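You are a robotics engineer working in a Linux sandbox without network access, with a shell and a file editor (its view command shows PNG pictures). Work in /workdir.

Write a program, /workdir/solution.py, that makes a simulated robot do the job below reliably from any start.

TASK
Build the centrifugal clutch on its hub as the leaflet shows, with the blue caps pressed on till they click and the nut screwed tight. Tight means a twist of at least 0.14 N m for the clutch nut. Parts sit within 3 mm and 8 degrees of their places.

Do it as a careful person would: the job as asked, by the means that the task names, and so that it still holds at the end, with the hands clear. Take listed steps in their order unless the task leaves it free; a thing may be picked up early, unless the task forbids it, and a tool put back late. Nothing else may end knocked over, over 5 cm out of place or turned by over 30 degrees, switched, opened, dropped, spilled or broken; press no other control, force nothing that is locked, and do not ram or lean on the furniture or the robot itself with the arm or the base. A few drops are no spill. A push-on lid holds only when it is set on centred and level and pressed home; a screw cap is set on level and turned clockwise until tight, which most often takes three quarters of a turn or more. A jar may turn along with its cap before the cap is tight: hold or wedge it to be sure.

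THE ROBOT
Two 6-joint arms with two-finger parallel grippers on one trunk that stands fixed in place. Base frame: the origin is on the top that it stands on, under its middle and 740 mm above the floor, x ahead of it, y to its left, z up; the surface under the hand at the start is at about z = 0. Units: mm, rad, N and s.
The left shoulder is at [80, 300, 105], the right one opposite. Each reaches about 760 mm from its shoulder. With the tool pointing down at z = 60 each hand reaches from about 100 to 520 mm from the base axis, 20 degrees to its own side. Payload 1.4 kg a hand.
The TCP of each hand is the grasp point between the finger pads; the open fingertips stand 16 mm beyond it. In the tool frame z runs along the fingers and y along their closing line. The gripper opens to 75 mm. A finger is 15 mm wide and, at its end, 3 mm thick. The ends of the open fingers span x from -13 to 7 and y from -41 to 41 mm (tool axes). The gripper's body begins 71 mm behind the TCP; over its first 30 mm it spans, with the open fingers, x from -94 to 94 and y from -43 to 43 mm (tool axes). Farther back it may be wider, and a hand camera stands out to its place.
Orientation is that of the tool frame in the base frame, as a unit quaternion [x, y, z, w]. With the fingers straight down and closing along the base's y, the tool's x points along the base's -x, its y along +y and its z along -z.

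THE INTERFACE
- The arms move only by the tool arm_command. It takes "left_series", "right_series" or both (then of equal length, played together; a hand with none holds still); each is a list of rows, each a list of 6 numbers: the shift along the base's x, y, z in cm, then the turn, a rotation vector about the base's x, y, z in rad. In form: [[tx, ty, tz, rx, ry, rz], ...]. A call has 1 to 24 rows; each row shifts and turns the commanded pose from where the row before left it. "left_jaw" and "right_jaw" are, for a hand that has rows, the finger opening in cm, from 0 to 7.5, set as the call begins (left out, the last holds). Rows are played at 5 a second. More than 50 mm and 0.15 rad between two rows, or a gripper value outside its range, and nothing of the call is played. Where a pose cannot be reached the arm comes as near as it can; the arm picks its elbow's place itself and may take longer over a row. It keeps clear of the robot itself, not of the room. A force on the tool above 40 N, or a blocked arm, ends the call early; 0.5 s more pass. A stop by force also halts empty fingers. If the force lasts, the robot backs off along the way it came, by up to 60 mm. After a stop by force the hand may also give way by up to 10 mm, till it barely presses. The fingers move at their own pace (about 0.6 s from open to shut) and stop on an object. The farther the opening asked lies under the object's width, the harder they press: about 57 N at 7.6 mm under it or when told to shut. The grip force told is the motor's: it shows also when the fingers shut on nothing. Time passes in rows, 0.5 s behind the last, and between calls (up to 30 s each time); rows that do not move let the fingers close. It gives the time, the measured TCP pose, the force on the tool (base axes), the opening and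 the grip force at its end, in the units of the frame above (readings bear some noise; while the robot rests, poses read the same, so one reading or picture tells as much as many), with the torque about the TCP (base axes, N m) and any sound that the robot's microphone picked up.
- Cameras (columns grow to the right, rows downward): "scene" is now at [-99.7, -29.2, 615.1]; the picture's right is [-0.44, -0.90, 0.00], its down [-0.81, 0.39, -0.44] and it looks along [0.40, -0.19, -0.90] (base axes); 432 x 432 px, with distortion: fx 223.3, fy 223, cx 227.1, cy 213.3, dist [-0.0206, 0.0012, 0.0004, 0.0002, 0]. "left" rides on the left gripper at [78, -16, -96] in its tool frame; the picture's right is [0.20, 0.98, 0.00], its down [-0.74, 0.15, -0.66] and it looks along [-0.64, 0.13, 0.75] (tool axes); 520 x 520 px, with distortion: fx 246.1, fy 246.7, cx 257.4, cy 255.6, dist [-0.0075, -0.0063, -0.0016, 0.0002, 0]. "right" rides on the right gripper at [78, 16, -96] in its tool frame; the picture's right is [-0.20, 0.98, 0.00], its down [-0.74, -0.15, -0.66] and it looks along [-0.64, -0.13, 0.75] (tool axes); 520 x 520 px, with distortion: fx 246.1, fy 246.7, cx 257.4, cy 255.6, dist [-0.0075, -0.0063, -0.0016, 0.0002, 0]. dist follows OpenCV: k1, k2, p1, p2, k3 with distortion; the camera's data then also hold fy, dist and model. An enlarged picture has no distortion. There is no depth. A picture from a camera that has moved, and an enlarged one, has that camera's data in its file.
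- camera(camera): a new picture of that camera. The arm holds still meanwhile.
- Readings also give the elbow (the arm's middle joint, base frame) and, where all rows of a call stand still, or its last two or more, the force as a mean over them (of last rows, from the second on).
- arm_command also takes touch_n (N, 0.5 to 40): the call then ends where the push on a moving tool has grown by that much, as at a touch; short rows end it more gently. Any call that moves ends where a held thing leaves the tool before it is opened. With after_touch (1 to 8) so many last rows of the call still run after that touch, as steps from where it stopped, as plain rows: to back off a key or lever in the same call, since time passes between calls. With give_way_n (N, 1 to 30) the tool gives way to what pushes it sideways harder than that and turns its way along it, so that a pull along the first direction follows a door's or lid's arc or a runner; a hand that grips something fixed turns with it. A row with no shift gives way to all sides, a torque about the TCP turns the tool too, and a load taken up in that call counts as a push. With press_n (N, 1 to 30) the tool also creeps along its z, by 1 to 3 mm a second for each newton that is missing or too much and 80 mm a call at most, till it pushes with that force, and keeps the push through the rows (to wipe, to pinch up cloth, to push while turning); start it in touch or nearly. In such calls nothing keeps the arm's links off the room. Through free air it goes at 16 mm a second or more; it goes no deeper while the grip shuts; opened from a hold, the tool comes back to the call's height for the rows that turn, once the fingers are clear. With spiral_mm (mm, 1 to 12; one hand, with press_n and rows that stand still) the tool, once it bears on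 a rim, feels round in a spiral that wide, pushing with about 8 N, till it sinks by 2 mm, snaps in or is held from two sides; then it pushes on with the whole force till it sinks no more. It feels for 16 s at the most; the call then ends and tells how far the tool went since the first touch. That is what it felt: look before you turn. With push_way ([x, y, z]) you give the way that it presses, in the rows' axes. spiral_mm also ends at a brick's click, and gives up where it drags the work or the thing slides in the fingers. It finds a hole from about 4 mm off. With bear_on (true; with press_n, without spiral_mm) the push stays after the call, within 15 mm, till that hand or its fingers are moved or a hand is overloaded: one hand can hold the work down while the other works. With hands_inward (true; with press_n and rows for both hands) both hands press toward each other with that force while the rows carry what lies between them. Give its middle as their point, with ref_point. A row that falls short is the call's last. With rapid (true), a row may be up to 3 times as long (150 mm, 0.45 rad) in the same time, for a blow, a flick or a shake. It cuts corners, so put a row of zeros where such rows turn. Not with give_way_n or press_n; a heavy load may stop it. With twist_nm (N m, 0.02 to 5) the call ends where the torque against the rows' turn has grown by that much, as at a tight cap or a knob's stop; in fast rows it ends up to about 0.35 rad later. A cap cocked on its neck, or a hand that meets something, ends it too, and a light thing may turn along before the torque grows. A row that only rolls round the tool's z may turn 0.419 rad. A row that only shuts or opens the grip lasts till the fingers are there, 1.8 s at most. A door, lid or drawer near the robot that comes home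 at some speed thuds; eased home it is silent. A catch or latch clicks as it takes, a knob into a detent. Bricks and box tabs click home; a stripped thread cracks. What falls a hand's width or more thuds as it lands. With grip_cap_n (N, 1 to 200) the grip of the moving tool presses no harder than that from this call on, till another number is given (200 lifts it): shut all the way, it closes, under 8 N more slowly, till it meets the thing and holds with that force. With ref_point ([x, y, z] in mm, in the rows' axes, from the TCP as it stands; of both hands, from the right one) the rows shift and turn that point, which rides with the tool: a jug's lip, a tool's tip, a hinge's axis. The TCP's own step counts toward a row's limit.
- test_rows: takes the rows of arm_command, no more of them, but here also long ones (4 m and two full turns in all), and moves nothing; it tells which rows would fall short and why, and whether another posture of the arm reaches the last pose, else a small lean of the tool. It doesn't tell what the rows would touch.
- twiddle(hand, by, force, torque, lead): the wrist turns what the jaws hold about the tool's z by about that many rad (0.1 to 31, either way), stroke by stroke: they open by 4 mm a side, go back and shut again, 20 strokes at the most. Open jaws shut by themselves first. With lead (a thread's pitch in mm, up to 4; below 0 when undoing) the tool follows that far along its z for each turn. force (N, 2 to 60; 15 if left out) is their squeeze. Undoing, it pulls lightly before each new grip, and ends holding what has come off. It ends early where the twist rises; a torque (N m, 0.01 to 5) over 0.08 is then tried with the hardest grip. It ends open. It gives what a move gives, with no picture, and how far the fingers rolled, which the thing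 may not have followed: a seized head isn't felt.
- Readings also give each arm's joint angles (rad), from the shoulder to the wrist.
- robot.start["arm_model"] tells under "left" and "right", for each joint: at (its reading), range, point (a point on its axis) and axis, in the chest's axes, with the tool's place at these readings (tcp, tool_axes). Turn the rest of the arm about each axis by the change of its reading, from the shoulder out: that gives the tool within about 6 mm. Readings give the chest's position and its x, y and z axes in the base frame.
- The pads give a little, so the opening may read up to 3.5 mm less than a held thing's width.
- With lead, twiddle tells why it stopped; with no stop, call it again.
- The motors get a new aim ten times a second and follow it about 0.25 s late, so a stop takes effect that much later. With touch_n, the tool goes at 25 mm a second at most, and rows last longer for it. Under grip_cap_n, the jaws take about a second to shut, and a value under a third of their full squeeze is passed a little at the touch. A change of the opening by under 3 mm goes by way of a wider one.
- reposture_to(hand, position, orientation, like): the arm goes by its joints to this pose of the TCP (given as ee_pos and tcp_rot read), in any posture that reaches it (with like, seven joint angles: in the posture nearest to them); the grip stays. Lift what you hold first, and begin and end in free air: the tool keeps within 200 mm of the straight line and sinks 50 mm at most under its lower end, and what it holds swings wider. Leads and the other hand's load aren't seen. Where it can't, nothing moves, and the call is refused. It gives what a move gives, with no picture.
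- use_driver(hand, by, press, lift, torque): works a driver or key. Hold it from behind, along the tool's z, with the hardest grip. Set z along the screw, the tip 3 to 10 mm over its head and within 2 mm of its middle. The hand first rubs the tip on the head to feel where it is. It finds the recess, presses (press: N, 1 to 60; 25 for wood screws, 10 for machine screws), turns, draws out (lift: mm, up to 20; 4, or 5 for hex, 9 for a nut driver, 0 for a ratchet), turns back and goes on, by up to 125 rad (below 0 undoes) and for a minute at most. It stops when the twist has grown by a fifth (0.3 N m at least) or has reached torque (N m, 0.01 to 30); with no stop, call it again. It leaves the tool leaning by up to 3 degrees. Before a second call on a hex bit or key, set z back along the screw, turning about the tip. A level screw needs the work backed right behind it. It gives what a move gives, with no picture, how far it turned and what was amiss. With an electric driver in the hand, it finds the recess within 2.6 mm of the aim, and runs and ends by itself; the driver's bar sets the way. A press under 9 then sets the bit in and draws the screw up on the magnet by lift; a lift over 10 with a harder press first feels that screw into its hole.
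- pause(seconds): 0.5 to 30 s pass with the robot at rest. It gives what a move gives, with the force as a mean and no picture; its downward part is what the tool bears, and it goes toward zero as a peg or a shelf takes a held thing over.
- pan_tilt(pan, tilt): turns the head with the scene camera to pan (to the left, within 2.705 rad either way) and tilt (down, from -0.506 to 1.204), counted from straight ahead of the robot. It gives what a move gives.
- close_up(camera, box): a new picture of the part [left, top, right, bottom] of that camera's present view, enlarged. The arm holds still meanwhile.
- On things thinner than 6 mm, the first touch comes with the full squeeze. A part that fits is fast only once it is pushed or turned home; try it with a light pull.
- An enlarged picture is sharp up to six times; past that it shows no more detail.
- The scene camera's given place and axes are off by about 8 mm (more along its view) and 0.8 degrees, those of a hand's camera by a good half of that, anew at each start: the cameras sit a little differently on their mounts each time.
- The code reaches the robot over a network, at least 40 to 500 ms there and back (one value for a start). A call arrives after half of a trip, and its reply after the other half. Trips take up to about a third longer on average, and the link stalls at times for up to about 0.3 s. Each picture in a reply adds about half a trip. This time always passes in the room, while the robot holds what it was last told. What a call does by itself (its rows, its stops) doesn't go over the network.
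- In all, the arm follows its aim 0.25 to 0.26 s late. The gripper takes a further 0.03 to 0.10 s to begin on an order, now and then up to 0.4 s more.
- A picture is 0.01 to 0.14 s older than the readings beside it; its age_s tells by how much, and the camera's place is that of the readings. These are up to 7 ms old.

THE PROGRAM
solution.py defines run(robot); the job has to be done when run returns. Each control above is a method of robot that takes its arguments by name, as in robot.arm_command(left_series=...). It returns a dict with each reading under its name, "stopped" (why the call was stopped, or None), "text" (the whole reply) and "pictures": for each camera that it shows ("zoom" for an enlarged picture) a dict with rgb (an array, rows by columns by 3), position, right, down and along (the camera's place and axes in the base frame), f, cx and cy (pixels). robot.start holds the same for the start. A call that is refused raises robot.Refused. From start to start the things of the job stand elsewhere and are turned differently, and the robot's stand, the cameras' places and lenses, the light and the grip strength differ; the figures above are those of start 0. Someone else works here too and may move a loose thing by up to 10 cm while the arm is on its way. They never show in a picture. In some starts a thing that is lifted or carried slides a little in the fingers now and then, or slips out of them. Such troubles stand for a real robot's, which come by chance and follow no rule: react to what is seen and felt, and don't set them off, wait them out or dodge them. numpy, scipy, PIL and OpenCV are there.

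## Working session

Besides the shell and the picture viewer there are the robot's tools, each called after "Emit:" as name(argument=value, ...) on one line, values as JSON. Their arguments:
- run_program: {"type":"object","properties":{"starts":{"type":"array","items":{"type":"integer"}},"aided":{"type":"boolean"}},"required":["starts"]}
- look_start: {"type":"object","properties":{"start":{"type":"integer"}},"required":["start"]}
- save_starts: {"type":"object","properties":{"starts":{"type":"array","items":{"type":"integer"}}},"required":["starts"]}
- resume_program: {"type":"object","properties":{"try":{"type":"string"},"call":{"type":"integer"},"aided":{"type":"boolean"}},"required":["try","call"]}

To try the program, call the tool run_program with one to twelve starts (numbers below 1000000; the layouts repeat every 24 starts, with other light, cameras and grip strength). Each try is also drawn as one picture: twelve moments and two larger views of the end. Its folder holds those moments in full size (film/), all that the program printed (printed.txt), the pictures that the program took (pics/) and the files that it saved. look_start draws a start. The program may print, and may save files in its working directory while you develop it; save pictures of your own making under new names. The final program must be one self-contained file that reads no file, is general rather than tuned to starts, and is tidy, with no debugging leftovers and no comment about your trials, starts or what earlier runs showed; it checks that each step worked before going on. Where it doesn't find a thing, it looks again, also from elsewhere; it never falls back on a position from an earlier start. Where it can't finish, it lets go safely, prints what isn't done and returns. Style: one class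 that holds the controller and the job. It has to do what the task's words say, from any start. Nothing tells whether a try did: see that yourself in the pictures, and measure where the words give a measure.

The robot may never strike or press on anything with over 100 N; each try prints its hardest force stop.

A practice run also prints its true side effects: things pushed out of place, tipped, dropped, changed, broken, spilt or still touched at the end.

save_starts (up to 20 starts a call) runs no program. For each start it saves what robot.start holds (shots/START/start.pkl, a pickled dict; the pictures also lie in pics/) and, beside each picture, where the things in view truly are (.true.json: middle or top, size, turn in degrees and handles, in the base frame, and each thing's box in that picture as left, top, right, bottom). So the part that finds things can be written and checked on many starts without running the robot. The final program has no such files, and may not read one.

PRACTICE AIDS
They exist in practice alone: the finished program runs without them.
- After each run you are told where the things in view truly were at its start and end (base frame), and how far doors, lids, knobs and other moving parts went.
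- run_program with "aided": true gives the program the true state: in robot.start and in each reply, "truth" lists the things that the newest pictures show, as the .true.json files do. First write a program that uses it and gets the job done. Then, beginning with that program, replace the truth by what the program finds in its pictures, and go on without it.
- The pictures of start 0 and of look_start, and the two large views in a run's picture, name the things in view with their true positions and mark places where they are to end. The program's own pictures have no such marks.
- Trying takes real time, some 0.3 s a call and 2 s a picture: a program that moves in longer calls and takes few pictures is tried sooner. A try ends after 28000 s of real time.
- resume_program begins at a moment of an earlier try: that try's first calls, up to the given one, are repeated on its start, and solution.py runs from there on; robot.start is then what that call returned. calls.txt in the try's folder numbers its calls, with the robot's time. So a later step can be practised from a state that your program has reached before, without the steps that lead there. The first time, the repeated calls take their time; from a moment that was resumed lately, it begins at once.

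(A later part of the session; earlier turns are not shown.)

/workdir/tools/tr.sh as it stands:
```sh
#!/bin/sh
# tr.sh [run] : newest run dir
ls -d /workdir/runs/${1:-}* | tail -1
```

```bash
cd /workdir; p(){ d=$(tools/tr.sh $1); echo "== $1"; awk "$2" $d/trace.txt | cut -c1-130; }; p 042_start34 '($1>=81&&$1<=94)||($1>=174&&$1<=179)||($1>=247&&$1<=253)||($1>=534&&$1<=547)'; p 042_start43 '($1>=526&&$1<=540)||($1>=567&&$1<=578)||($1>=632&&$1<=633)||($1>=653&&$1<=666)'; p 042_start45 '($1>=410&&$1<=441)||$1==596'; grep lag $(tools/tr.sh 042_start34)/trace.txt | awk '{printf "%s ", $0; if (NR%3==0) print ""}' | sed 's/lag //g' | head -20
```

```text
== 042_start34
81 lag [-1.5 1.3 0.3 0.2 -0.2 -0.1]
82 sight 5.6 0.83 1.00 [-1.7 -0.6 0.8 0.6 0.3 -0.0]
84 sight 2.4 0.83 1.00 [-1.3 -0.1 0.0 -0.1 -0.1 0.0]
88 pick bush [-0.9 0.2 -8.9 0.0 -0.2 0.3]
88 TROUBLE the fingers do not get round the bush
93 lag [-18.7 -0.2 9.5 -0.4 0.1 0.0]
93 TROUBLE the right arm did not arrive
174 lag [-5.0 -20.6 -5.2 5.1 -1.5 0.1]
174 TROUBLE the right arm did not arrive
178 lag [1.3 -15.4 -13.5 -5.2 1.4 0.2]
178 TROUBLE the right arm did not arrive
247 lag [9.2 -26.3 -3.5 6.5 1.6 -0.5]
247 TROUBLE the right arm did not arrive
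252 lag [0.3 -25.9 -12.4 -6.4 -1.9 0.4]
252 TROUBLE the right arm did not arrive
534 CK t=632 clock 569.40
534 PLAN bearing 3.57 3.57
535 lag [-1.4 -0.0 -0.1 -0.4 0.0 0.0]
536 sight 5.2 0.89 1.00 [-0.1 2.2 0.2 0.1 -0.3 0.0]
538 sight 1.6 0.84 1.00 [-0.3 -0.3 0.4 -0.1 -0.1 0.0]
542 pick bearing [0.3 -0.3 -14.8 0.0 0.4 0.0]
542 TROUBLE the fingers do not get round the bearing
546 lag [-23.1 -0.3 4.1 0.2 0.6 0.1]
546 TROUBLE the right arm did not arrive
== 042_start43
527 lag [-1.1 0.4 -3.6 0.4 -0.3 -0.1]
528 sight 5.3 0.78 0.82 [1.8 0.6 -0.4 0.6 -0.4 -0.3]
530 sight 1.8 0.78 0.91 [-0.0 0.3 0.1 0.3 0.1 -0.0]
531 pick drum [0.7 -0.4 0.1 0.2 0.1 -0.0]
532 grip 42.20 57.90
534 load 0.78 0.93 [-1.3 -0.3 0.5 -0.2 0.4 -0.1]
536 lag [-7.2 1.8 14.3 -2.0 -1.1 -0.0]
536 TROUBLE the right arm did not arrive
537 lag [-30.5 -95.7 -126.9 9.5 -5.8 -47.6]
537 TROUBLE the right arm did not arrive
538 lag [-5.2 -3.9 -4.9 1.9 -0.8 0.2]
539 SETDOWN 2.05 0.03 [0.1 -0.0 -1.0] [-0.6 0.4 -4.1]
567 lag [3.6 -0.2 1.2 -0.2 0.7 -0.1]
568 lag [-2.8 0.3 -2.3 -0.0 -1.0 0.0]
569 sight 5.1 0.67 1.00 [1.2 0.6 -2.4 0.2 -0.1 -0.1]
571 sight 1.5 0.67 0.98 [0.0 0.3 0.4 -0.1 0.1 -0.0]
572 pick drum [0.0 -0.5 -0.9 -0.1 0.2 -0.2]
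573 grip 42.20 57.60
575 load 0.59 0.95 [-0.8 -0.2 0.2 -0.1 0.9 -0.3]
576 TEXT arm_command stopped in row 7 (left hand): the held thing left the tool; the commanded pose is now the measured one
576 TROUBLE the left arm was stopped: stopped in row 7 (left hand): the held thing left the tool; the commanded pose is now the me
632 lag [20.9 -14.8 -95.1 3.7 -4.9 6.7]
632 TROUBLE the left arm did not arrive
653 lag [1.8 0.2 -3.4 -0.3 -0.2 -0.3]
654 sight 5.2 0.81 1.00 [1.5 2.2 0.9 -0.2 -1.6 -0.0]
656 sight 1.5 0.81 1.00 [0.0 -1.7 0.2 0.3 0.3 0.0]
660 pick washer [0.3 -0.2 0.0 0.2 -0.2 0.5]
661 grip 11.40 0.10
665 TROUBLE the washer is not between the fingers
== 042_start45
412 pick cap [-0.7 -0.9 -0.1 0.3 -0.7 -0.2]
413 grip 12.30 31.70
415 load 0.91 0.46 [0.7 0.1 -0.3 -0.1 -0.7 -0.0]
416 lag [-4.1 0.1 0.5 0.3 0.1 -0.5]
417 sight 1.3 0.84 0.42 [0.6 0.4 0.0 0.0 0.0 -0.0]
419 load 0.92 0.46 [0.5 -0.2 0.3 -0.3 -0.3 -0.0]
420 sight 0.8 0.82 0.33 [0.2 0.1 0.0 -0.3 0.6 0.2]
424 settled [0.1 0.4 0.2 -0.2 0.4 -0.2]
425 lowered 61.90 65.47 [2.1 0.0 6.6] 12.30
426 lowered 61.90 65.66 [-0.3 0.2 5.3] 12.30
427 lowered 61.90 61.84 [-2.4 0.9 1.8] 12.30
428 lowered 60.50 61.65 [-0.3 0.9 3.9] 12.30
432 sight 1.0 0.81 0.34 [0.5 0.5 0.0 -0.1 0.3 0.1]
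433 sight 2.5 0.93 0.89 [-4.6 9.8 0.1 -0.0 0.5 0.0]
433 INSPECT cap [8.4 6.8 0.1] 0.48
433 PLAN cap 4.37 4.37
434 lag [0.9 2.0 -2.0 0.1 -0.4 0.2]
435 sight 5.1 0.85 0.93 [0.4 0.0 0.5 -0.2 -0.3 -0.0]
437 sight 1.4 0.82 0.94 [0.0 0.1 -0.3 0.4 -0.1 -0.0]
441 pick cap [0.1 0.1 -5.9 1.2 0.7 0.1]
441 TROUBLE the fingers do not get round the cap
596 lag [-20.5 1.1 -67.0 1.5 -3.2 -0.1]
596 TROUBLE the right arm did not arrive
3 [2.0 -0.9 1.5 0.1 0.5 -0.2] 4 [-0.6 -0.4 0.0 -0.2 0.1 0.1] 29 [0.0 0.2 -0.8 -0.1 -0.5 -0.1] 
31 [-0.7 -0.9 1.5 0.5 0.3 0.1] 40 [-1.2 0.4 -0.9 -0.2 0.1 0.3] 58 [1.1 1.4 -1.3 -0.1 -0.3 -0.6] 
66 [1.4 0.1 2.6 0.2 0.6 0.2] 81 [-1.5 1.3 0.3 0.2 -0.2 -0.1] 93 [-18.7 -0.2 9.5 -0.4 0.1 0.0] 
97 [-1.9 -0.8 0.3 -0.2 -0.1 -0.1] 114 [1.5 -1.5 -3.9 -0.3 -0.6 -0.1] 116 [-2.9 1.3 1.6 0.3 0.0 -0.0] 
123 [0.9 1.1 2.6 0.1 0.6 0.4] 125 [0.0 1.5 -0.4 0.3 -0.1 0.1] 136 [0.0 3.1 2.4 -0.2 0.2 -0.1] 
149 [2.1 -1.3 -0.8 0.1 -0.3 0.3] 158 [-0.2 0.4 2.8 0.1 0.8 -0.4] 174 [-5.0 -20.6 -5.2 5.1 -1.5 0.1] 
178 [1.3 -15.4 -13.5 -5.2 1.4 0.2] 182 [-0.2 -0.7 -0.1 0.2 -0.3 -0.0] 199 [2.4 1.7 -4.0 -0.1 -0.8 0.0] 
207 [2.5 -2.2 1.5 -0.2 0.5 -0.2] 208 [-0.1 0.7 -3.1 -0.5 -0.2 -0.2] 219 [1.4 1.6 3.8 0.3 0.3 0.4] 
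247 [9.2 -26.3 -3.5 6.5 1.6 -0.5] 252 [0.3 -25.9 -12.4 -6.4 -1.9 0.4] 256 [0.8 0.7 0.2 0.1 0.1 0.2] 
273 [1.2 -0.1 -0.9 -0.1 -0.4 0.1] 281 [4.4 0.6 -1.7 0.0 0.9 0.1] 282 [0.8 4.5 -2.9 -1.2 0.3 -0.4] 
291 [-0.4 -3.1 1.8 0.9 -0.4 0.0] 306 [1.2 -0.4 -2.2 0.8 -0.3 0.2] 316 [2.2 0.2 6.2 -0.5 1.1 -0.3] 
331 [-0.3 0.7 -1.2 0.0 -0.6 0.5] 340 [1.7 -1.2 2.2 -0.4 0.3 -0.0] 354 [-1.1 0.4 -5.2 0.8 -0.6 -0.1] 
364 [1.8 -1.3 3.8 0.0 0.0 -0.4] 380 [-1.9 0.7 -4.1 -0.2 -0.1 0.2] 391 [0.5 -0.8 3.1 -0.6 0.5 0.0] 
405 [-4.0 -6.4 3.1 1.8 -0.7 0.0] 416 [7.3 -2.8 -2.1 -1.0 0.9 -0.3] 431 [-0.5 -0.9 -4.5 -0.4 -0.4 0.5] 
438 [-0.8 1.5 -0.2 -0.8 -0.2 -0.7] 449 [-0.9 1.7 1.6 0.6 0.3 0.2] 466 [1.5 -1.1 -0.9 0.3 -0.5 0.1] 
472 [2.8 1.7 1.4 -0.4 0.5 0.4] 473 [-1.2 -0.3 -4.5 0.3 -0.8 -0.2] 481 [-1.4 1.4 1.2 -0.3 -0.1 0.4] 
490 [-3.1 -0.1 -0.5 0.1 0.0 -0.2] 495 [3.0 3.3 0.0 0.2 0.5 0.2] 496 [-1.8 1.0 -3.5 0.2 -0.6 0.0] 
504 [2.8 -0.3 1.6 0.1 0.6 0.0] 513 [-0.0 -0.9 -0.2 -0.1 0.0 -0.1] 528 [2.0 0.8 -1.8 0.0 -0.4 -0.4] 
535 [-1.4 -0.0 -0.1 -0.4 0.0 0.0] 546 [-23.1 -0.3 4.1 0.2 0.6 0.1] 550 [-2.7 -1.2 -0.6 0.2 -0.3 0.0] 
567 [-1.4 -0.7 -1.3 -0.5 -0.4 -0.2] 574 [0.4 1.0 0.9 0.4 0.4 0.4] 584 [1.1 -0.1 -0.2 -0.2 0.0 -0.5] 
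```

```bash
cd /workdir; ls; wc -l src/*.py
```

```text
ba0.pkl
data
pics
runs
shots
solution.py
src
start0
tools
view
  375 src/a_geom.py
  268 src/b_models.py
   97 src/c_arm.py
  214 src/d_survey.py
  804 src/e_job.py
 1758 total
```

```bash
cd /workdir; sed -n 1,420p src/e_job.py
```

```text
# ---------------------------------------------------------------- the job

HEAD_TILT = 1.1
LEANS = range(-24, 33, 8)
NUT_GRASP = KINDS["nut"].grips[0] @ leaning(0)


class ClutchBuilder:
    """Steers the two arms by their cameras and builds the clutch."""

    def __init__(self, robot):
        self.robot = robot
        self.reading = robot.start
        self.arms = [self.new_arm(side) for side in ARM_FEET]
        self.hub = self.head = self.area = None
        self.floors, self.fixtures = [], []
        self.fitted, self.loose, self.runners_up = [], [], []
        self.mishaps, self.mirages = [], []
        self.heard = ""
        self.unsure = False
        self.unchecked_seat = None
        self.relays = 0

    def new_arm(self, side):
        arm = Record(side=side, foot=ARM_FEET[side], error=USUAL_ERROR.copy(), doubt=np.diag(ERROR_SPREAD ** 2),
                     play=0.0, view=make_view(self.robot.start["pictures"][side]), part=None, grasp=None,
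                     width=0, resting=False, knows_hub=False)
        arm.aim = self.read_tool(arm)
        arm.mount = inv(arm.view.pose) @ arm.aim
        arm.joints = joints_for(arm.foot, arm.aim)
        return arm

    # ------------------------------------------------------------ moving

    def read_tool(self, arm):
        turn = Rotation.from_quat(self.reading[arm.side + "_tcp_rot"])
        return pose(turn.as_matrix(), self.reading[arm.side + "_ee_pos"])

    def tool(self, arm):
        return true_tool(arm, self.read_tool(arm), arm.error)

    def opening(self, arm):
        return self.reading[arm.side + "_opening"]

    def take_reading(self, arm, reading):
        """What was learnt about one posture fades as the arm leaves it."""
        self.reading, arm.resting = reading, False
        self.heard += "".join(line for line in reading["text"].splitlines() if "heard" in line)
        joints = joints_for(arm.foot, self.read_tool(arm))
        arm.play = np.clip(arm.play - joints[0] + arm.joints[0], -BACKLASH, BACKLASH)
        kept = np.r_[np.ones(18), np.full(6, np.exp(-0.03 - norm(joints - arm.joints) / 0.8))]
        arm.error = arm.error * kept
        arm.doubt = arm.doubt * np.outer(kept, kept) + np.diag(ERROR_SPREAD ** 2 * (1.00002 - kept ** 2))
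        arm.joints = joints

    def play(self, arm, aims, jaw=None, **options):
        """Command these poses, a row each. Returns False if the twist asked for ended it early."""
        if jaw is not None:
            options[arm.side + "_jaw"] = float(np.clip(jaw, 0, 75)) / 10
        for first in range(0, len(aims), 24):
            way = [arm.aim, *aims[first:first + 24]]
            rows = [np.r_[(b - a)[:3, 3] / 10, rotvec(b @ inv(a))].tolist() for a, b in zip(way, way[1:])]
            self.take_reading(arm, self.robot.arm_command(**{arm.side + "_series": rows}, **options))
            arm.aim, stopped = way[-1], self.reading["stopped"]
            if stopped:
                arm.aim = self.read_tool(arm)
                if "twist_nm" in options and "torque" in stopped:
                    return False
                raise RuntimeError(f"the {arm.side} arm was stopped: {stopped}")
        return True

    def take_up_lag(self, arm):
        """Count further moves from where the free hand has come to rest. Returns how far that is off."""
        off, arm.aim = step_of(inv(arm.aim) @ self.read_tool(arm)), self.read_tool(arm)
        note("lag", off)
        return off

    def glide(self, arm, postures, **options):
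        """Move through these sets of joint angles, easing into the last."""
        postures = [joints_for(arm.foot, arm.aim), *np.clip(postures, *JOINT_RANGE)]
        aims = [arm.aim] + [T for a, b in zip(postures, postures[1:]) for T in sweep(arm.foot, a, b)]
        nearly = aims[-1] @ nudge(0.25 * step_of(inv(aims[-1]) @ aims[-2]))
        self.play(arm, aims[1:-1] + [nearly, aims[-1], aims[-1]], **options)

    def slide(self, arm, by, pace):
        """Shift the commanded pose by so much, no farther than pace in a row."""
        shares = np.r_[np.linspace(0, 1, int(norm(by) / pace) + 2)[1:], 1]
        self.play(arm, [shift(*by * share) @ arm.aim for share in shares])

    def settle(self, arm, point, goal, within, tries=6):
        """Ease the sticking joints on till a point of the tool is at its goal."""
        for _ in range(tries):
            off = goal - apply(self.tool(arm), point)
            if norm(off * [1, 1, 0.5]) < within:
                return
            self.play(arm, [shift(*np.clip(0.8 * off, -4, 4)) @ arm.aim])

    def blocks(self, without=None):
        """Everything that stands on the floors."""
        parts = [part for part in self.loose + self.fitted if part is not without]
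        return self.fixtures + [each for part in parts for each in part_blocks(part)]

    def travel(self, arm, target, **options):
        """Go up, across and down to a tool pose, no higher than it takes to stay clear."""
        balls, blocks = hand_balls(self.opening(arm)), self.floors + self.blocks(arm.part)
        if arm.part:
            load = apply(inv(arm.grasp), KINDS[arm.part.name].form.edges[::5, :3])
            balls = np.r_[balls, np.c_[load, np.full(len(load), 2)]]
        ends = self.tool(arm), target
        for height in min(T[2, 3] for T in ends) + np.arange(0, 260, 15):
            up, down = ([joints_to_reach(arm, raised(arm, T, z)) for z in
                         np.linspace(T[2, 3], max(height, T[2, 3]), int(max(height - T[2, 3], 0) / 35 + 1.99))]
                        for T in ends)
            across = [true_tool(arm, tool_at(arm.foot, joints), arm.error) for joints in
                      np.linspace(up[-1], down[-1], int(norm(up[-1] - down[-1]) / 0.06) + 2)]
            if clearance(np.array(across), balls, blocks).min() > 16:
                break
        self.glide(arm, up[1:] + down[::-1], **options)
        off = self.take_up_lag(arm)
        if norm(off[:3]) > 15 or norm(off[3:]) > 6 * DEG:
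            raise RuntimeError(f"the {arm.side} arm did not arrive")

    def rise(self, arm, *heights):
        T = self.tool(arm)
        self.glide(arm, [joints_to_reach(arm, raised(arm, T, T[2, 3] + height)) for height in heights])

    def rest(self, but=None):
        """Lift the arms out of each other's way and out of the head's view."""
        for arm in self.arms:
            if arm is not but and not arm.resting:
                self.travel(arm, true_tool(arm, tool_at(arm.foot, REST), arm.error))
                arm.resting = True

    # ------------------------------------------------------------ looking with a hand

    def enlarge(self, camera, whole, pixels):
        """A close-up of the part of a camera's view that holds these pixels."""
        full = len(whole.rgb)
        low, high = np.clip([pixels.min(0), pixels.max(0)], 0, full)
        size = int(np.clip((high - low).max(), np.ceil(full / 6), full))
        left, top = np.clip((low + high - size) / 2, 0, full - size).astype(int).tolist()
        reply = self.robot.close_up(camera=camera, box=[left, top, left + size, top + size])
        return make_view(reply["pictures"]["zoom"])

    def hand_view(self, arm, form, T, margin):
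        """A close-up of a shape at T (camera frame)."""
        points = apply(T, form.edges[:, :3])
        pixels = project(arm.view, np.r_[points - margin * (X + Y), points + margin * (X + Y)])
        return self.enlarge(arm.side, arm.view, pixels)

    def hand(self, arm):
        """The shape of the hand and its pose before its own camera."""
        opening = self.opening(arm)
        return shape(hulls=[*both_fingers(FINGER_TIP, opening), *both_fingers(FINGER_ROOT, opening), PALM]), arm.mount

    def mask_hand(self, arm, view):
        for hull in self.hand(arm)[0].hulls:
            corners = cv2.convexHull(np.int32(project(view, apply(arm.mount, hull))))
            cv2.polylines(cv2.fillConvexPoly(view.masked, corners, 1), [corners], True, 1, int(view.f / 100) + 1)

    def find_fingers(self, arm):
        """Learn from the open fingertips how the camera sits on the hand."""
        fingers = shape(hulls=both_fingers(FINGER_TIP, self.opening(arm)))
        view = self.enlarge(arm.side, arm.view, project(arm.view, arm.mount[:3, 3]) + [[-105], [105]])
        found = locate(view, fingers, [shift(0, 0, depth) @ arm.mount for depth in range(-14, 15, 2)],
                       12, 0.5, [5, 5, 5, 0.003, 0.003, 0.003])
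        trace(view, "fingers", fingers, found, arm.mount)
        if found.score > 0.5:
            arm.mount = found.pose

    def sight(self, arm, form, where, spread, grain, others, turns, least):
        """Find a shape that should be at where, within spread, and correct the arm's error by it.

        Returns its pose, or None if it is not seen there.
        """
        read = self.read_tool(arm)

        def expected(error):
            return arm.mount @ inv(true_tool(arm, read, error)) @ where

        guess = expected(arm.error)
        slope = np.array([step_of(inv(guess) @ expected(arm.error + step)) for step in np.eye(24) * 1e-4]).T / 1e-4
        doubt = slope @ arm.doubt @ slope.T + np.diag(np.square(spread))
        vague = np.sqrt(np.linalg.eigvalsh(doubt[:3, :3])[-1])
        radius = 3 * vague + 3
        view = self.hand_view(arm, form, guess, radius)
        self.mask_hand(arm, view)
        others = [(other, guess @ inv(where) @ T) for other, T in others]
        if arm.part:
            others.append((KINDS[arm.part.name].form, arm.mount @ inv(arm.grasp)))
        depths = np.arange(-int(vague / 2.5), int(vague / 2.5) + 1) * 5
        guesses = [shift(*unit(guess[:3, 3]) * depth) @ guess @ spin(turn) for depth in depths for turn in turns]
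        leeway = 2 * doubt + np.diag([1, 1, 1, 1e-4, 1e-4, 1e-4])
        found = locate(view, form, guesses, radius, grain, leeway, others, keep=4)
        if len(turns) > 3:
            found = best(fit(view, form, found.pose @ spin(turn), leeway, 2 * grain * view.f / guess[2, 3], others) for turn in turns)
            period = len(turns) * (turns[1] - turns[0])
            found.pose = found.pose @ spin(-period * np.round(rotvec(inv(guess) @ found.pose)[2] / period))
            found = fit(view, form, found.pose, leeway, 3, others)
        trace(view, "sight %.1f" % vague, form, found, guess, others)
        if found.score < least or found.shown < 0.08:
            return None
        gain = arm.doubt @ slope.T @ np.linalg.solve(np.eye(6) + found.info @ doubt, found.info)
        arm.error = arm.error + gain @ step_of(inv(guess) @ found.pose)
        arm.doubt = arm.doubt - gain @ slope @ arm.doubt
        arm.doubt = (arm.doubt + arm.doubt.T) / 2
        return true_tool(arm, read, arm.error) @ inv(arm.mount) @ found.pose

    def built(self, base, without=None):
        return [(base, self.hub)] + [(KINDS[part.name].form, part.pose) for part in self.fitted if part is not without]

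    def sight_hub(self, arm, *covers):
        others = [(KINDS[part.name].form, part.pose) for part in (*self.fitted, *covers)]
        spread = [0.1, 0.1, 0.2, 0.002, 0.002, 0.002]
        turns, least = ([0], 0.45) if arm.knows_hub else (np.array([-3, 0, 3]) * DEG, 0.62)
        if self.sight(arm, HUB, self.hub, spread, 1.5, others, turns, least) is None:
            arm.doubt, arm.knows_hub = np.diag(ERROR_SPREAD ** 2), False
            raise RuntimeError(f"the {arm.side} hand does not find the hub")
        arm.knows_hub = True

    def sight_part(self, arm, part, spread, any_turn=False):
        """Measure the pose of a part that should be within spread of where it was. Returns whether it is seen."""
        sort, folds = KINDS[part.name], len(KINDS[part.name].turns)
        any_turn = any_turn and 1 < folds < ROUND and upright(part)
        turns = (fractions(60 // folds | 1, 1) - 0.5) * 2 * np.pi / folds if any_turn else [0]
        yaw = 0.3 if any_turn else 1e-3 if folds == ROUND else 0.05
        lean = 0.03 if upright(part) and part.name != "washer" else 0.1
        spread = [spread, spread, min(spread, 3) if upright(part) else spread, lean, lean, yaw]
        least = 0.38 if part.name == "damper" else 0.48  # black rubber has faint edges
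        seen = self.sight(arm, sort.form, part.pose, spread, sort.grain, self.built(SPINDLE, part), turns, least)
        if seen is not None:
            part.pose = seen
        return seen is not None

    def sight_load(self, arm):
        """Measure how the part sits between the fingers."""
        sort, guess = KINDS[arm.part.name], arm.mount @ inv(arm.grasp)
        self.check_grip(arm)
        view = self.hand_view(arm, sort.form, guess, 6)
        yaw = 1e-3 if len(sort.turns) == ROUND else 0.05
        spread, hand = [2, 2, 2, 0.03, 0.03, yaw], [self.hand(arm)]
        found = locate(view, sort.form, [guess], 7, sort.grain, spread, hand)
        if found.score < 0.65:
            pivot = arm.mount @ shift(-2, 0, 10)
            turns = [0] if len(sort.turns) == ROUND else range(-12, 13, 4)
            guesses = [pivot @ pose(rot(np.array([0, nod, turn]) * DEG)) @ inv(pivot) @ guess
                       for nod in range(-20, 21, 5) for turn in turns]
            again = locate(view, sort.form, guesses, 7, sort.grain, spread, hand, keep=6)
            found = again if again.score > found.score + 0.08 else found
        trace(view, "load", sort.form, found, guess, [self.hand(arm)])
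        if found.score < 0.45:
            raise RuntimeError(f"the {arm.part.name} does not sit right in the fingers")
        arm.grasp = inv(found.pose) @ arm.mount

    def look_at(self, arm, point):
        """Bring a hand to where its camera sees a point, a little from the side and from as near as is safe."""
        eye = inv(arm.mount)[:3, 3]
        poses = np.array([shift(*point) @ turn @ pose(leaning(lean * DEG)) @ shift(*-eye - far * GAZE)
                          for far in (220, 270, 330, 400, 480) for lean in range(-20, 51, 10) for turn in turns_of(18)])
        rays = riding(poses, eye[None]) - point
        blocks = self.floors + self.blocks()
        costs = self.pose_costs(arm, poses, self.opening(arm), 10) + norm(rays[:, 0]) / 100
        costs += 3 * np.abs(np.arccos(unit(rays)[:, 0, 2]) - 25 * DEG)
        costs += 9 * (clearance(poses, hand_balls(self.opening(arm)), blocks) < 35)
        costs += 3 * (gaps(point + rays * np.linspace(0.1, 1, 16)[:, None], blocks).min(1) < 0)
        self.rest(but=arm)
        self.travel(arm, poses[costs.argmin()])

    def take_over(self, arm):
        """Make room for an arm, and let it learn its error from the hub if it has not yet."""
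        self.rest(but=arm)
        if not arm.knows_hub:
            self.look_at(arm, apply(self.hub, DISC_TOP * Z))
            self.sight_hub(arm)

    def nearest_arm(self, point):
        return min(self.arms, key=lambda arm: norm(arm.foot - point))

    # ------------------------------------------------------------ finding the jig and the parts

    def whole_view(self, camera):
        return make_view(self.robot.camera(camera=camera)["pictures"][camera])

    def tiled_view(self, camera, whole, points, stride):
        """A sharp picture of these points, put together from close-ups so many pixels apart."""
        pixels = project(whole, apply(inv(whole.pose), points))
        pixels = pixels[in_picture(whole, pixels)]
        if not len(pixels):
            raise RuntimeError(f"the {camera} camera does not see the bench")
        corners = np.unique((pixels - pixels.min(0)) // stride, axis=0) * stride + pixels.min(0)
        return stitch(whole, [self.enlarge(camera, whole, corner + [[-3], [stride + 3]]) for corner in corners])

    def find_hub(self):
        """Turn the head to the hub, and learn from the jig how the head's camera truly stands over the bench."""
        self.rest()
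        for pan in (0, -0.6, 0.6, -1.2, 1.2):
            self.robot.pan_tilt(pan=pan, tilt=HEAD_TILT)
            near = red_middle(self.whole_view("scene"))
            if near is None:
                continue
            self.robot.pan_tilt(pan=float(heading(near + 400 * X)), tilt=HEAD_TILT)
            around = np.mgrid[-360:361:30, -360:361:30, 0:1].reshape(3, -1).T
            view = self.tiled_view("scene", self.whole_view("scene"), near + around[norm(around) < 360], 100)
            found = find_jig(view, near)
            trace(view, "jig", JIG, found, found.pose)
            if found.score > 0.5:
                self.hub = on_bench(view.pose @ found.pose)
                self.head = view.pose = self.hub @ inv(found.pose)
                scenery = scenery_blocks(find_leaflet(view, self.hub))
                self.area = work_area(self.hub, scenery)
                self.floors, self.fixtures = jig_blocks(self.hub)
                self.fixtures += scenery
                return True
        raise RuntimeError("the hub is nowhere to be seen")

    def free_seats(self, name):
        taken = [part.seat for part in self.fitted if part.name == name]
        return [seat for seat in range(len(STEPS[name].seats)) if seat not in taken]

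    def bench_colour(self, whole):
        bare = self.area[gaps(self.area, self.floors[1:]) > 10]
        pixels = project(whole, apply(inv(whole.pose), bare))
        pixels = np.r_[pixels[in_sight(whole, bare, self.blocks())], [whole.lens[:2, 2]]]
        return np.median(sample(whole.smooth, pixels[None])[0], 0)

    def rank(self, parts):
        """Of each kind, believe in as many of these parts as the clutch still lacks."""
        self.loose, self.runners_up = [], []
        for part in apart(parts):
            lacking = len(self.free_seats(part.name)) > sum(each.name == part.name for each in self.loose)
            (self.loose if lacking else self.runners_up).append(part)

    def remember(self, name, T, merit):
        self.rank(self.loose + self.runners_up + [Record(name=name, pose=T, merit=merit, by_hand=merit > SURE)])

    def forget(self, part):
        self.loose, self.runners_up = ([each for each in parts if each is not part] for parts in (self.loose, self.runners_up))

    def doubts(self, part):
        """How often a hand has looked at this part in vain."""
        return sum(each.name == part.name and overlap(part, each) for each in self.mirages)

    def survey(self):
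        """Look for all loose parts with the head. Returns which points of the work area it sees."""
        self.rest()
        whole = self.whole_view("scene")
        whole.pose = self.head
        wanted = {name: len(self.free_seats(name)) for name in STEPS if self.free_seats(name)}
        view = self.tiled_view("scene", whole, self.area, 66)
        found = find_parts(view, wanted, self.area, self.floors, self.built(JIG), self.bench_colour(whole))
        for part in found:
            part.by_hand, part.merit = False, part.merit - 0.15 * self.doubts(part)
        self.rank(found + [part for part in self.loose if part.by_hand])
        show(view, self.loose + self.runners_up, self.loose)
        return in_sight(whole, self.area, self.blocks())

    def survey_by_hand(self, name, point):
        """The same for one kind of part, with a hand's camera and round a point. It may also lie on the clutch."""
        arm = min(self.arms, key=lambda arm: norm(arm.foot - point) + 60 * arm.resting)
        self.take_over(arm)
        self.look_at(arm, point)
        whole, patch = self.whole_view(arm.side), norm(self.area - point) < 170
        whole.pose = self.tool(arm) @ inv(arm.mount)
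        view = self.tiled_view(arm.side, whole, self.area[patch], 200)
        self.mask_hand(arm, whole)
        self.mask_hand(arm, view)
        clutch = solid_blocks(SPINDLE, self.hub) + [each for part in self.fitted for each in part_blocks(part)]
        floors = self.floors + [each for each in clutch if each[3] >= 14]
        built, bench = self.built(JIG), self.bench_colour(whole)
        found = find_parts(view, {name: len(STEPS[name].seats)}, self.area[patch], floors, built, bench)
        seats = apply(self.hub, riding(np.array(STEPS[name].seats), KINDS[name].middle[None])[:, 0])
        likeliest, found = [part for part in found if norm(seats - middle(part)).min() > 12][:3], []
        for part in likeliest:
            T = inv(whole.pose) @ part.pose
            close = stitch(whole, [self.hand_view(arm, KINDS[name].form, T, 12)])
            self.mask_hand(arm, close)
            again = apart(match_part(close, name, project(close, apply(T, KINDS[name].middle)), floors, built, bench))
            note(None, close, part, again)
            found += [Record(name=name, pose=each.pose, merit=max(each.merit, part.merit), by_hand=True)
                      for each in again[:1]]
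        if not any(part.merit > SURE for part in found):
            self.mishaps.append(self.tool(arm))
        self.rank(found + [part for part in self.loose + self.runners_up if part.name != name or all(
            norm(middle(part) - middle(each)) > 20 for each in found if each.merit > SURE)])
        show(view, self.loose + self.runners_up, self.loose)
        return patch & in_sight(whole, self.area, self.blocks())

    def seek(self, name):
        """Loose parts of a kind that are known for sure. Till there is one, a hand looks at what is
        doubtful or tipped, the head looks again, and then the hands look where it is least well seen."""
        chances = np.exp(-(norm(self.area - self.hub[:3, 3]) / 400) ** 2)
        seen = self.survey() if self.unsure else None
        for least in [SURE] * 14 + [*np.linspace(SURE, LIKELY, 8)]:
            parts = [part for part in self.loose + self.runners_up if part.name == name]
            sure = [part for part in parts if (part.merit > least if part.by_hand else
                                               part.merit > SURE and upright(part) and len(self.mishaps) < 2)]
            doubtful = [part for part in parts if part.merit > LIKELY and self.doubts(part) < 3]
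            if sure:
                return sure[:len(self.free_seats(name))]
            if doubtful:
                self.forget(doubtful[0])
                self.survey_by_hand(name, middle(doubtful[0]))
                if not any(part.name == name and part.by_hand and part.merit > SURE for part in self.loose):
                    self.mirages.append(doubtful[0])
            elif seen is None:
                seen = self.survey()
            else:
                chances[seen] *= 0.05
                point = self.area[((norm(self.area - self.area[:, None]) < 70) @ chances).argmax()]
                seen = self.survey_by_hand(name, point) | (norm(self.area - point) < 50)
        raise RuntimeError(f"no {name} is to be seen")

    # ------------------------------------------------------------ planning

    def pose_costs(self, arm, poses, opening, rise, without=None):
        """How awkward each tool pose is: near a joint's limit, there or rise higher, near things or
        the robot itself, with the camera's view blocked, or like one in which something went wrong."""
        joints = joints_to_reach(arm, poses)
```

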